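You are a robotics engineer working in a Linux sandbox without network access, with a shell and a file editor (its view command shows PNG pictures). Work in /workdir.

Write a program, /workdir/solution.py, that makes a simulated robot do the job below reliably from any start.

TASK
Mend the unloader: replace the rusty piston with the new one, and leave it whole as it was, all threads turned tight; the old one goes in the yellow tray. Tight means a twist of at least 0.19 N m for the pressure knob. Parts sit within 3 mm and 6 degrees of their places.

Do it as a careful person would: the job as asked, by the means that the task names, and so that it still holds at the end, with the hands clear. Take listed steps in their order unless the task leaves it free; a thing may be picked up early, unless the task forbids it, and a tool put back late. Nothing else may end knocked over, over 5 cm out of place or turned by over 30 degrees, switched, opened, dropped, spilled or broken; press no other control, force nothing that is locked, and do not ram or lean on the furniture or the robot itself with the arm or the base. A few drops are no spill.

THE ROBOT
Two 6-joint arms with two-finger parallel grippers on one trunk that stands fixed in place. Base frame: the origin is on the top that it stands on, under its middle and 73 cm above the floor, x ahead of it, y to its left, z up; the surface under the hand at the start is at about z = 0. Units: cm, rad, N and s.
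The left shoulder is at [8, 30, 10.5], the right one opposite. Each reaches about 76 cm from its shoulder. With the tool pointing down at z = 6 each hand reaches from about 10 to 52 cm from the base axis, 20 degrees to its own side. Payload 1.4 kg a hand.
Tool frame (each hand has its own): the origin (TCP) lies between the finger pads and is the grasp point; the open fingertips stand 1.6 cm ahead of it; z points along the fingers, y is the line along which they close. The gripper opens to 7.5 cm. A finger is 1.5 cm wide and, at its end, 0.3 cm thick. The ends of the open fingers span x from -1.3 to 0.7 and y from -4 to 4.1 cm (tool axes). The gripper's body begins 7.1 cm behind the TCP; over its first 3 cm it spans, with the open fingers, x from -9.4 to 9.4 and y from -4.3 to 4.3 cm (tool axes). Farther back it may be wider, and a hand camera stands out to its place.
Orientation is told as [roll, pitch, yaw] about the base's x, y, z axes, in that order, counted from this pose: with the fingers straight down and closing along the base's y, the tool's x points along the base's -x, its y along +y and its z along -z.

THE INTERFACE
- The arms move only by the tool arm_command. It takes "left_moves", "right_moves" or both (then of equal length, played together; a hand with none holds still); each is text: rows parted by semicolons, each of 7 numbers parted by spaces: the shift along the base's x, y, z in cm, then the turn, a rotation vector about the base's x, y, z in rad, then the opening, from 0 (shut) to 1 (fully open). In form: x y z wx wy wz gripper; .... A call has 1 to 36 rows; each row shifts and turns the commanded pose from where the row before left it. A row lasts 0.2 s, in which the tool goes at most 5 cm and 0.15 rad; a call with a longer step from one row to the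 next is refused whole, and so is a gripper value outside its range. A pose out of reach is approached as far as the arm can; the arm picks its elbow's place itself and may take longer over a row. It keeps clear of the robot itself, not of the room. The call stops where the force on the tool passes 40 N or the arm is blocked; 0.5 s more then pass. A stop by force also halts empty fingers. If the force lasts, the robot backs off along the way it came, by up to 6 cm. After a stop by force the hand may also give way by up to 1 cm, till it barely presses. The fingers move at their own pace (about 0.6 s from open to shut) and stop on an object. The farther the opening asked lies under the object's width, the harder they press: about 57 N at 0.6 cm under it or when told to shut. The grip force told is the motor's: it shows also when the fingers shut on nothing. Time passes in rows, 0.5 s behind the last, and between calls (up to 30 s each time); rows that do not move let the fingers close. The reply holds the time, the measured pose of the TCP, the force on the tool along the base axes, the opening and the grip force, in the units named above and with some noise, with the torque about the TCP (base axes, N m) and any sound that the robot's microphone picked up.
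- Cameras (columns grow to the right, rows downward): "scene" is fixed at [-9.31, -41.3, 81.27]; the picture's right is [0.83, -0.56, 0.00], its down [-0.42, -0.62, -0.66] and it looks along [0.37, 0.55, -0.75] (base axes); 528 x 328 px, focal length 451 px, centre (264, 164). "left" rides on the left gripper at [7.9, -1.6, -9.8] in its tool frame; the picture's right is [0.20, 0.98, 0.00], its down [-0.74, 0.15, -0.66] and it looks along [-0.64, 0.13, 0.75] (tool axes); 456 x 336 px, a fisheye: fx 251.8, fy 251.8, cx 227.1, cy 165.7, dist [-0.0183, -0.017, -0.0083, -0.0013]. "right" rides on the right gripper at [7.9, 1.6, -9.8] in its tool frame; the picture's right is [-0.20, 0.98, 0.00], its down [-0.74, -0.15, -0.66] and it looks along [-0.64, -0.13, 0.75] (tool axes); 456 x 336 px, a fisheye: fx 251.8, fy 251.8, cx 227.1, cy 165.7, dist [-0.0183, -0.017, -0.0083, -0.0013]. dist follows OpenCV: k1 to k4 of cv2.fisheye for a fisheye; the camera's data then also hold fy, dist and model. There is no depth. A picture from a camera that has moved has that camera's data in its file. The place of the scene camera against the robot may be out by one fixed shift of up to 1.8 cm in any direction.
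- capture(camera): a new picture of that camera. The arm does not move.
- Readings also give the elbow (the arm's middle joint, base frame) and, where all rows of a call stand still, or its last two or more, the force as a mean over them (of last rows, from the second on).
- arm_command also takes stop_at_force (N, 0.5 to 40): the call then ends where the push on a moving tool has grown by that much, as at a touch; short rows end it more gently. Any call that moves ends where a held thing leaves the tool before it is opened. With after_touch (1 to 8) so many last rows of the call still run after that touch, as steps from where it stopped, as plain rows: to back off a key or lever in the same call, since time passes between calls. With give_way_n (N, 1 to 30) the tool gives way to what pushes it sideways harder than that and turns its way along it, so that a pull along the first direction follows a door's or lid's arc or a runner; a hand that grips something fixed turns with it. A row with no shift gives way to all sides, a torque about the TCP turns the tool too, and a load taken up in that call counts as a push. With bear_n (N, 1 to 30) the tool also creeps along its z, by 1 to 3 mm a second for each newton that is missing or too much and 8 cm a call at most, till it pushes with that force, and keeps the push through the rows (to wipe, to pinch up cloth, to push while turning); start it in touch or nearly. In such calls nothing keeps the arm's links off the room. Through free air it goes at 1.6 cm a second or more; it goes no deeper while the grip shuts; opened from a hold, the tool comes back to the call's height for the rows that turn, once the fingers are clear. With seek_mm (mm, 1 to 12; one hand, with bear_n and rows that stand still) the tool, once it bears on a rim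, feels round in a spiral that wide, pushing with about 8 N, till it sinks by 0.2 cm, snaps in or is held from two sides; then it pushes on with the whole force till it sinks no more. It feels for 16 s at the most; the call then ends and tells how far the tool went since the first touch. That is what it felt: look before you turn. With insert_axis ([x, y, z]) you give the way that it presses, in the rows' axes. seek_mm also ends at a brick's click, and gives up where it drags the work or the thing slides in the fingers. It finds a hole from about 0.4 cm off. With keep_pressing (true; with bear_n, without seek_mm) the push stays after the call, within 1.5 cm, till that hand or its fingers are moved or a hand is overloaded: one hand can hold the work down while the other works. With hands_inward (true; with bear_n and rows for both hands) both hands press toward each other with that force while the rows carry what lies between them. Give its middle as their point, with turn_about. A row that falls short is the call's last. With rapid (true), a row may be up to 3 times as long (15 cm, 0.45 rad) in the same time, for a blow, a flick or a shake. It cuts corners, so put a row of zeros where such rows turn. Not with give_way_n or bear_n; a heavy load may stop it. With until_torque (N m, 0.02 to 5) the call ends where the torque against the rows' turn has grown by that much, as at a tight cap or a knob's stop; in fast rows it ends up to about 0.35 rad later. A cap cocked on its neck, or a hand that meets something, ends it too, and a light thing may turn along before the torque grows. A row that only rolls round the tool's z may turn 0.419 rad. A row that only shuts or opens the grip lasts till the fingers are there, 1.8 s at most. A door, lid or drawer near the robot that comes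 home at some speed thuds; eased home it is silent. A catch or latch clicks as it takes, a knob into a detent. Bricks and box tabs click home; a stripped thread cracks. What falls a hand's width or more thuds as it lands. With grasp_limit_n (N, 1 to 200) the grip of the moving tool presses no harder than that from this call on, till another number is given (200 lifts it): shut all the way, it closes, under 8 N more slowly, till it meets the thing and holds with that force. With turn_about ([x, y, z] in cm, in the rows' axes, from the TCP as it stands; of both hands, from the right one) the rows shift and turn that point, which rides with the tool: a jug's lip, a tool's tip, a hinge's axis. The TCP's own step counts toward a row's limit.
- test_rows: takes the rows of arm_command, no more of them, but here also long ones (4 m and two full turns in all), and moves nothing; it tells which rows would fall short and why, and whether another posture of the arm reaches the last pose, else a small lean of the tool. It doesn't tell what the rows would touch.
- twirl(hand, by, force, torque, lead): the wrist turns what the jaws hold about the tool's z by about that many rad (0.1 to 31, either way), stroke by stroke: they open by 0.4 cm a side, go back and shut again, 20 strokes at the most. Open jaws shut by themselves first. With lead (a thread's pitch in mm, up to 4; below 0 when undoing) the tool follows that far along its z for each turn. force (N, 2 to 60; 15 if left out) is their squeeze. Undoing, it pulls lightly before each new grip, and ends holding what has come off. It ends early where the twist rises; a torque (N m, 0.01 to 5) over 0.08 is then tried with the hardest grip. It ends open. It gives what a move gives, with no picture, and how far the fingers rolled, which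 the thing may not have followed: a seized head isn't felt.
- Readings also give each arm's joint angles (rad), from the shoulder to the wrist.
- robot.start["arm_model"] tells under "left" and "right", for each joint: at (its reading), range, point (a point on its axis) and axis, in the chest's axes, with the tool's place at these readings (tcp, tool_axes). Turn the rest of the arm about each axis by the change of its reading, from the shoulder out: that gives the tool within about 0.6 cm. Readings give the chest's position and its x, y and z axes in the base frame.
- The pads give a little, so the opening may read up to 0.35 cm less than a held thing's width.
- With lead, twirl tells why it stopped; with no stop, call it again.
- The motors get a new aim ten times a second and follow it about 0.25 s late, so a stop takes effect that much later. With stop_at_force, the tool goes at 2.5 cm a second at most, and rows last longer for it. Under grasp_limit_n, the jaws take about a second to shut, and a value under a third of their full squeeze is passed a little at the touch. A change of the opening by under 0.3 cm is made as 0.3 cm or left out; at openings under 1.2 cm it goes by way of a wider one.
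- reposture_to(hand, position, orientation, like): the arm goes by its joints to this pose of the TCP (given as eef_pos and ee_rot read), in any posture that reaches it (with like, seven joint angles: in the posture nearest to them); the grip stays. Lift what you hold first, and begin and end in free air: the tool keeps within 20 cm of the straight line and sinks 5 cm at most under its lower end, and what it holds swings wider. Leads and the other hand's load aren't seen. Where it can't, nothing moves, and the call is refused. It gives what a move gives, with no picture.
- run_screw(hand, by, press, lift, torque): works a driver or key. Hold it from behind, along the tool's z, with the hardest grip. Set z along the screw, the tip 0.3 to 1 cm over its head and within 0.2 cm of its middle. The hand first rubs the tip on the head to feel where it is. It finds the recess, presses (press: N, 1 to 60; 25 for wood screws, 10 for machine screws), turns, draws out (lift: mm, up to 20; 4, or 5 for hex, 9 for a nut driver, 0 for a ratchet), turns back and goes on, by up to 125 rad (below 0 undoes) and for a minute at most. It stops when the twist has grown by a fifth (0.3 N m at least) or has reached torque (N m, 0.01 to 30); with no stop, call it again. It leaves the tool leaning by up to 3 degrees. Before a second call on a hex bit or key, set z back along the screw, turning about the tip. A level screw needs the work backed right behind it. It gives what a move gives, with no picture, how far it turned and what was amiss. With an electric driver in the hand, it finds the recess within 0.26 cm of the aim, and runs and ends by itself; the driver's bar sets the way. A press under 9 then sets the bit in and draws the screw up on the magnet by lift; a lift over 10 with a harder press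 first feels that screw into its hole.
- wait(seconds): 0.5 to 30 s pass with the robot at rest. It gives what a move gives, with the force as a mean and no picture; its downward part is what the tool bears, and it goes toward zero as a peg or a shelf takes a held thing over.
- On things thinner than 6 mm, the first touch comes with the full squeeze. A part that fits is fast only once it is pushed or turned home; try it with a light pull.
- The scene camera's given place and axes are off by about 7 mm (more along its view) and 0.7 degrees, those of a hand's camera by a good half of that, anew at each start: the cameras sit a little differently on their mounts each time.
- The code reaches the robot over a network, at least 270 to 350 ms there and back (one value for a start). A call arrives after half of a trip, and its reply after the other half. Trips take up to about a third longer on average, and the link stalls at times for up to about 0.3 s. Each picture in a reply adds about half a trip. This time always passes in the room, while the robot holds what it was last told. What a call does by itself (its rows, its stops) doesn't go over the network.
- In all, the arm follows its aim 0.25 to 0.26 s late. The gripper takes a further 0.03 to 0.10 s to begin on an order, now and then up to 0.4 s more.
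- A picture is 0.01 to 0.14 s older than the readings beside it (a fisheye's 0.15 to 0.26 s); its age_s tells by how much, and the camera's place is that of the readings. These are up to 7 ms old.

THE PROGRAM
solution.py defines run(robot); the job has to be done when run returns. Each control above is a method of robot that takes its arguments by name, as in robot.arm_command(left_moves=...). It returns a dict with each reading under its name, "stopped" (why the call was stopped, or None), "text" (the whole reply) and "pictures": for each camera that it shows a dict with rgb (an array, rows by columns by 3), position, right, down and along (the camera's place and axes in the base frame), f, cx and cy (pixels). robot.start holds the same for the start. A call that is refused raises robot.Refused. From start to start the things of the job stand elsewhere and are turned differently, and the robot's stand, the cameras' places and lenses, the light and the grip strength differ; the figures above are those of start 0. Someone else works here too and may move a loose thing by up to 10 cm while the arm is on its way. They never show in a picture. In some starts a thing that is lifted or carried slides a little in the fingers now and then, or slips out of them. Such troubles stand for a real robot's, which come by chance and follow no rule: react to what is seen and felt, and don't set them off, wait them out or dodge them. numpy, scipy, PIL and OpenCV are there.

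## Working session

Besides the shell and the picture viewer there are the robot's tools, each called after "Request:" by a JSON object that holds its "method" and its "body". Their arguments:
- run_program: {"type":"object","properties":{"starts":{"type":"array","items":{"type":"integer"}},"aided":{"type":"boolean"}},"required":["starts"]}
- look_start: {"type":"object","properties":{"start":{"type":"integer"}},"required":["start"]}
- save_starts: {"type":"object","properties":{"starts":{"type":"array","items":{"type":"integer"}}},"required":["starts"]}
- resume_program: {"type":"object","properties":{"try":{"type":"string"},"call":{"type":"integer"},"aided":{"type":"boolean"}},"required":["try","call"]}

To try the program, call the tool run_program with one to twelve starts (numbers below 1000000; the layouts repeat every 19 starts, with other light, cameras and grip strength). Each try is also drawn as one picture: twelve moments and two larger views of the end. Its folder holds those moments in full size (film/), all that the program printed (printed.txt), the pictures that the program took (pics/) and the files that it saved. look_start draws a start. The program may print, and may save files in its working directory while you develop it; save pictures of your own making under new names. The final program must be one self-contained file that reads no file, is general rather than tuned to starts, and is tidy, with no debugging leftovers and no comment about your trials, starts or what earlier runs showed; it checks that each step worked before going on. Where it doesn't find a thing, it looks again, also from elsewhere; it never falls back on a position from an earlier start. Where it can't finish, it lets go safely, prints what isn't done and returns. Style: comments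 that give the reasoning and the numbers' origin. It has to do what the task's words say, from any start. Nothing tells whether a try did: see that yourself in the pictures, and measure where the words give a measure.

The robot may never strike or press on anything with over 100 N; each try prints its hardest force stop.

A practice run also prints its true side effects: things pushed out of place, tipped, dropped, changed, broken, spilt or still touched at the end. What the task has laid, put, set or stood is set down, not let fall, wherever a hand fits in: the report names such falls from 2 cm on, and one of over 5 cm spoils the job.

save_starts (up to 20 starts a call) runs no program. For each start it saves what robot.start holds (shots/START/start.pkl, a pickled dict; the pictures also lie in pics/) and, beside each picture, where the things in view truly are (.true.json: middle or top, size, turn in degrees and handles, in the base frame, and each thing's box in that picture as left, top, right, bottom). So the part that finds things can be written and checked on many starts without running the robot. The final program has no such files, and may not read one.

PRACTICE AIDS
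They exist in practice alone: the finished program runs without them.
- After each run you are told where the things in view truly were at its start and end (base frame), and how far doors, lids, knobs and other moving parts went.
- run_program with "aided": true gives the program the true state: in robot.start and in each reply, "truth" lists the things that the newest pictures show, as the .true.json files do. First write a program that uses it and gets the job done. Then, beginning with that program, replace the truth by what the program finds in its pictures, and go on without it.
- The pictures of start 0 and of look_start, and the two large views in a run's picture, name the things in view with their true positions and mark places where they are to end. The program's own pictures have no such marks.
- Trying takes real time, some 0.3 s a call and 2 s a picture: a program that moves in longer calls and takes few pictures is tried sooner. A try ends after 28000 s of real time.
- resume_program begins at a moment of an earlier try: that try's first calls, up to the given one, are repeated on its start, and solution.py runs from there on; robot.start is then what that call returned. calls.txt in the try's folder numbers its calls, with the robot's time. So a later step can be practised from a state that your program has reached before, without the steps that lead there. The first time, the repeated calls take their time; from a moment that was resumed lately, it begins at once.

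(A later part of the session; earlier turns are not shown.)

View /tmp/slip416b.png

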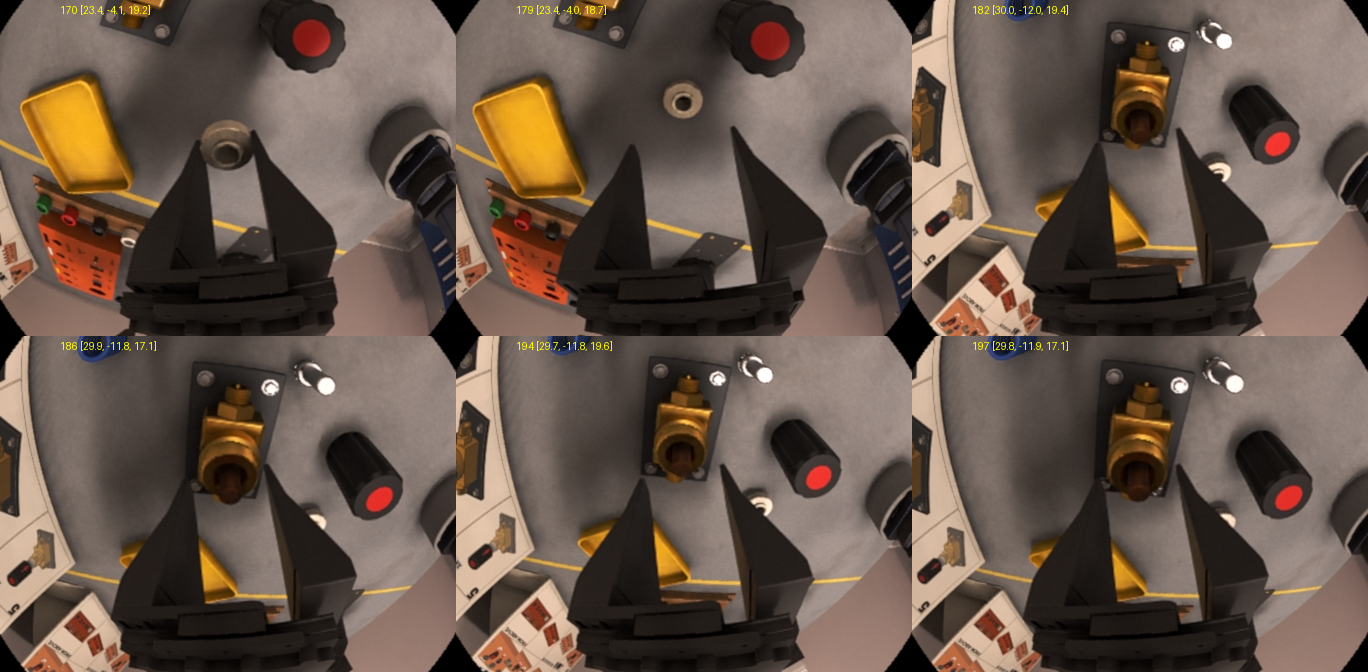

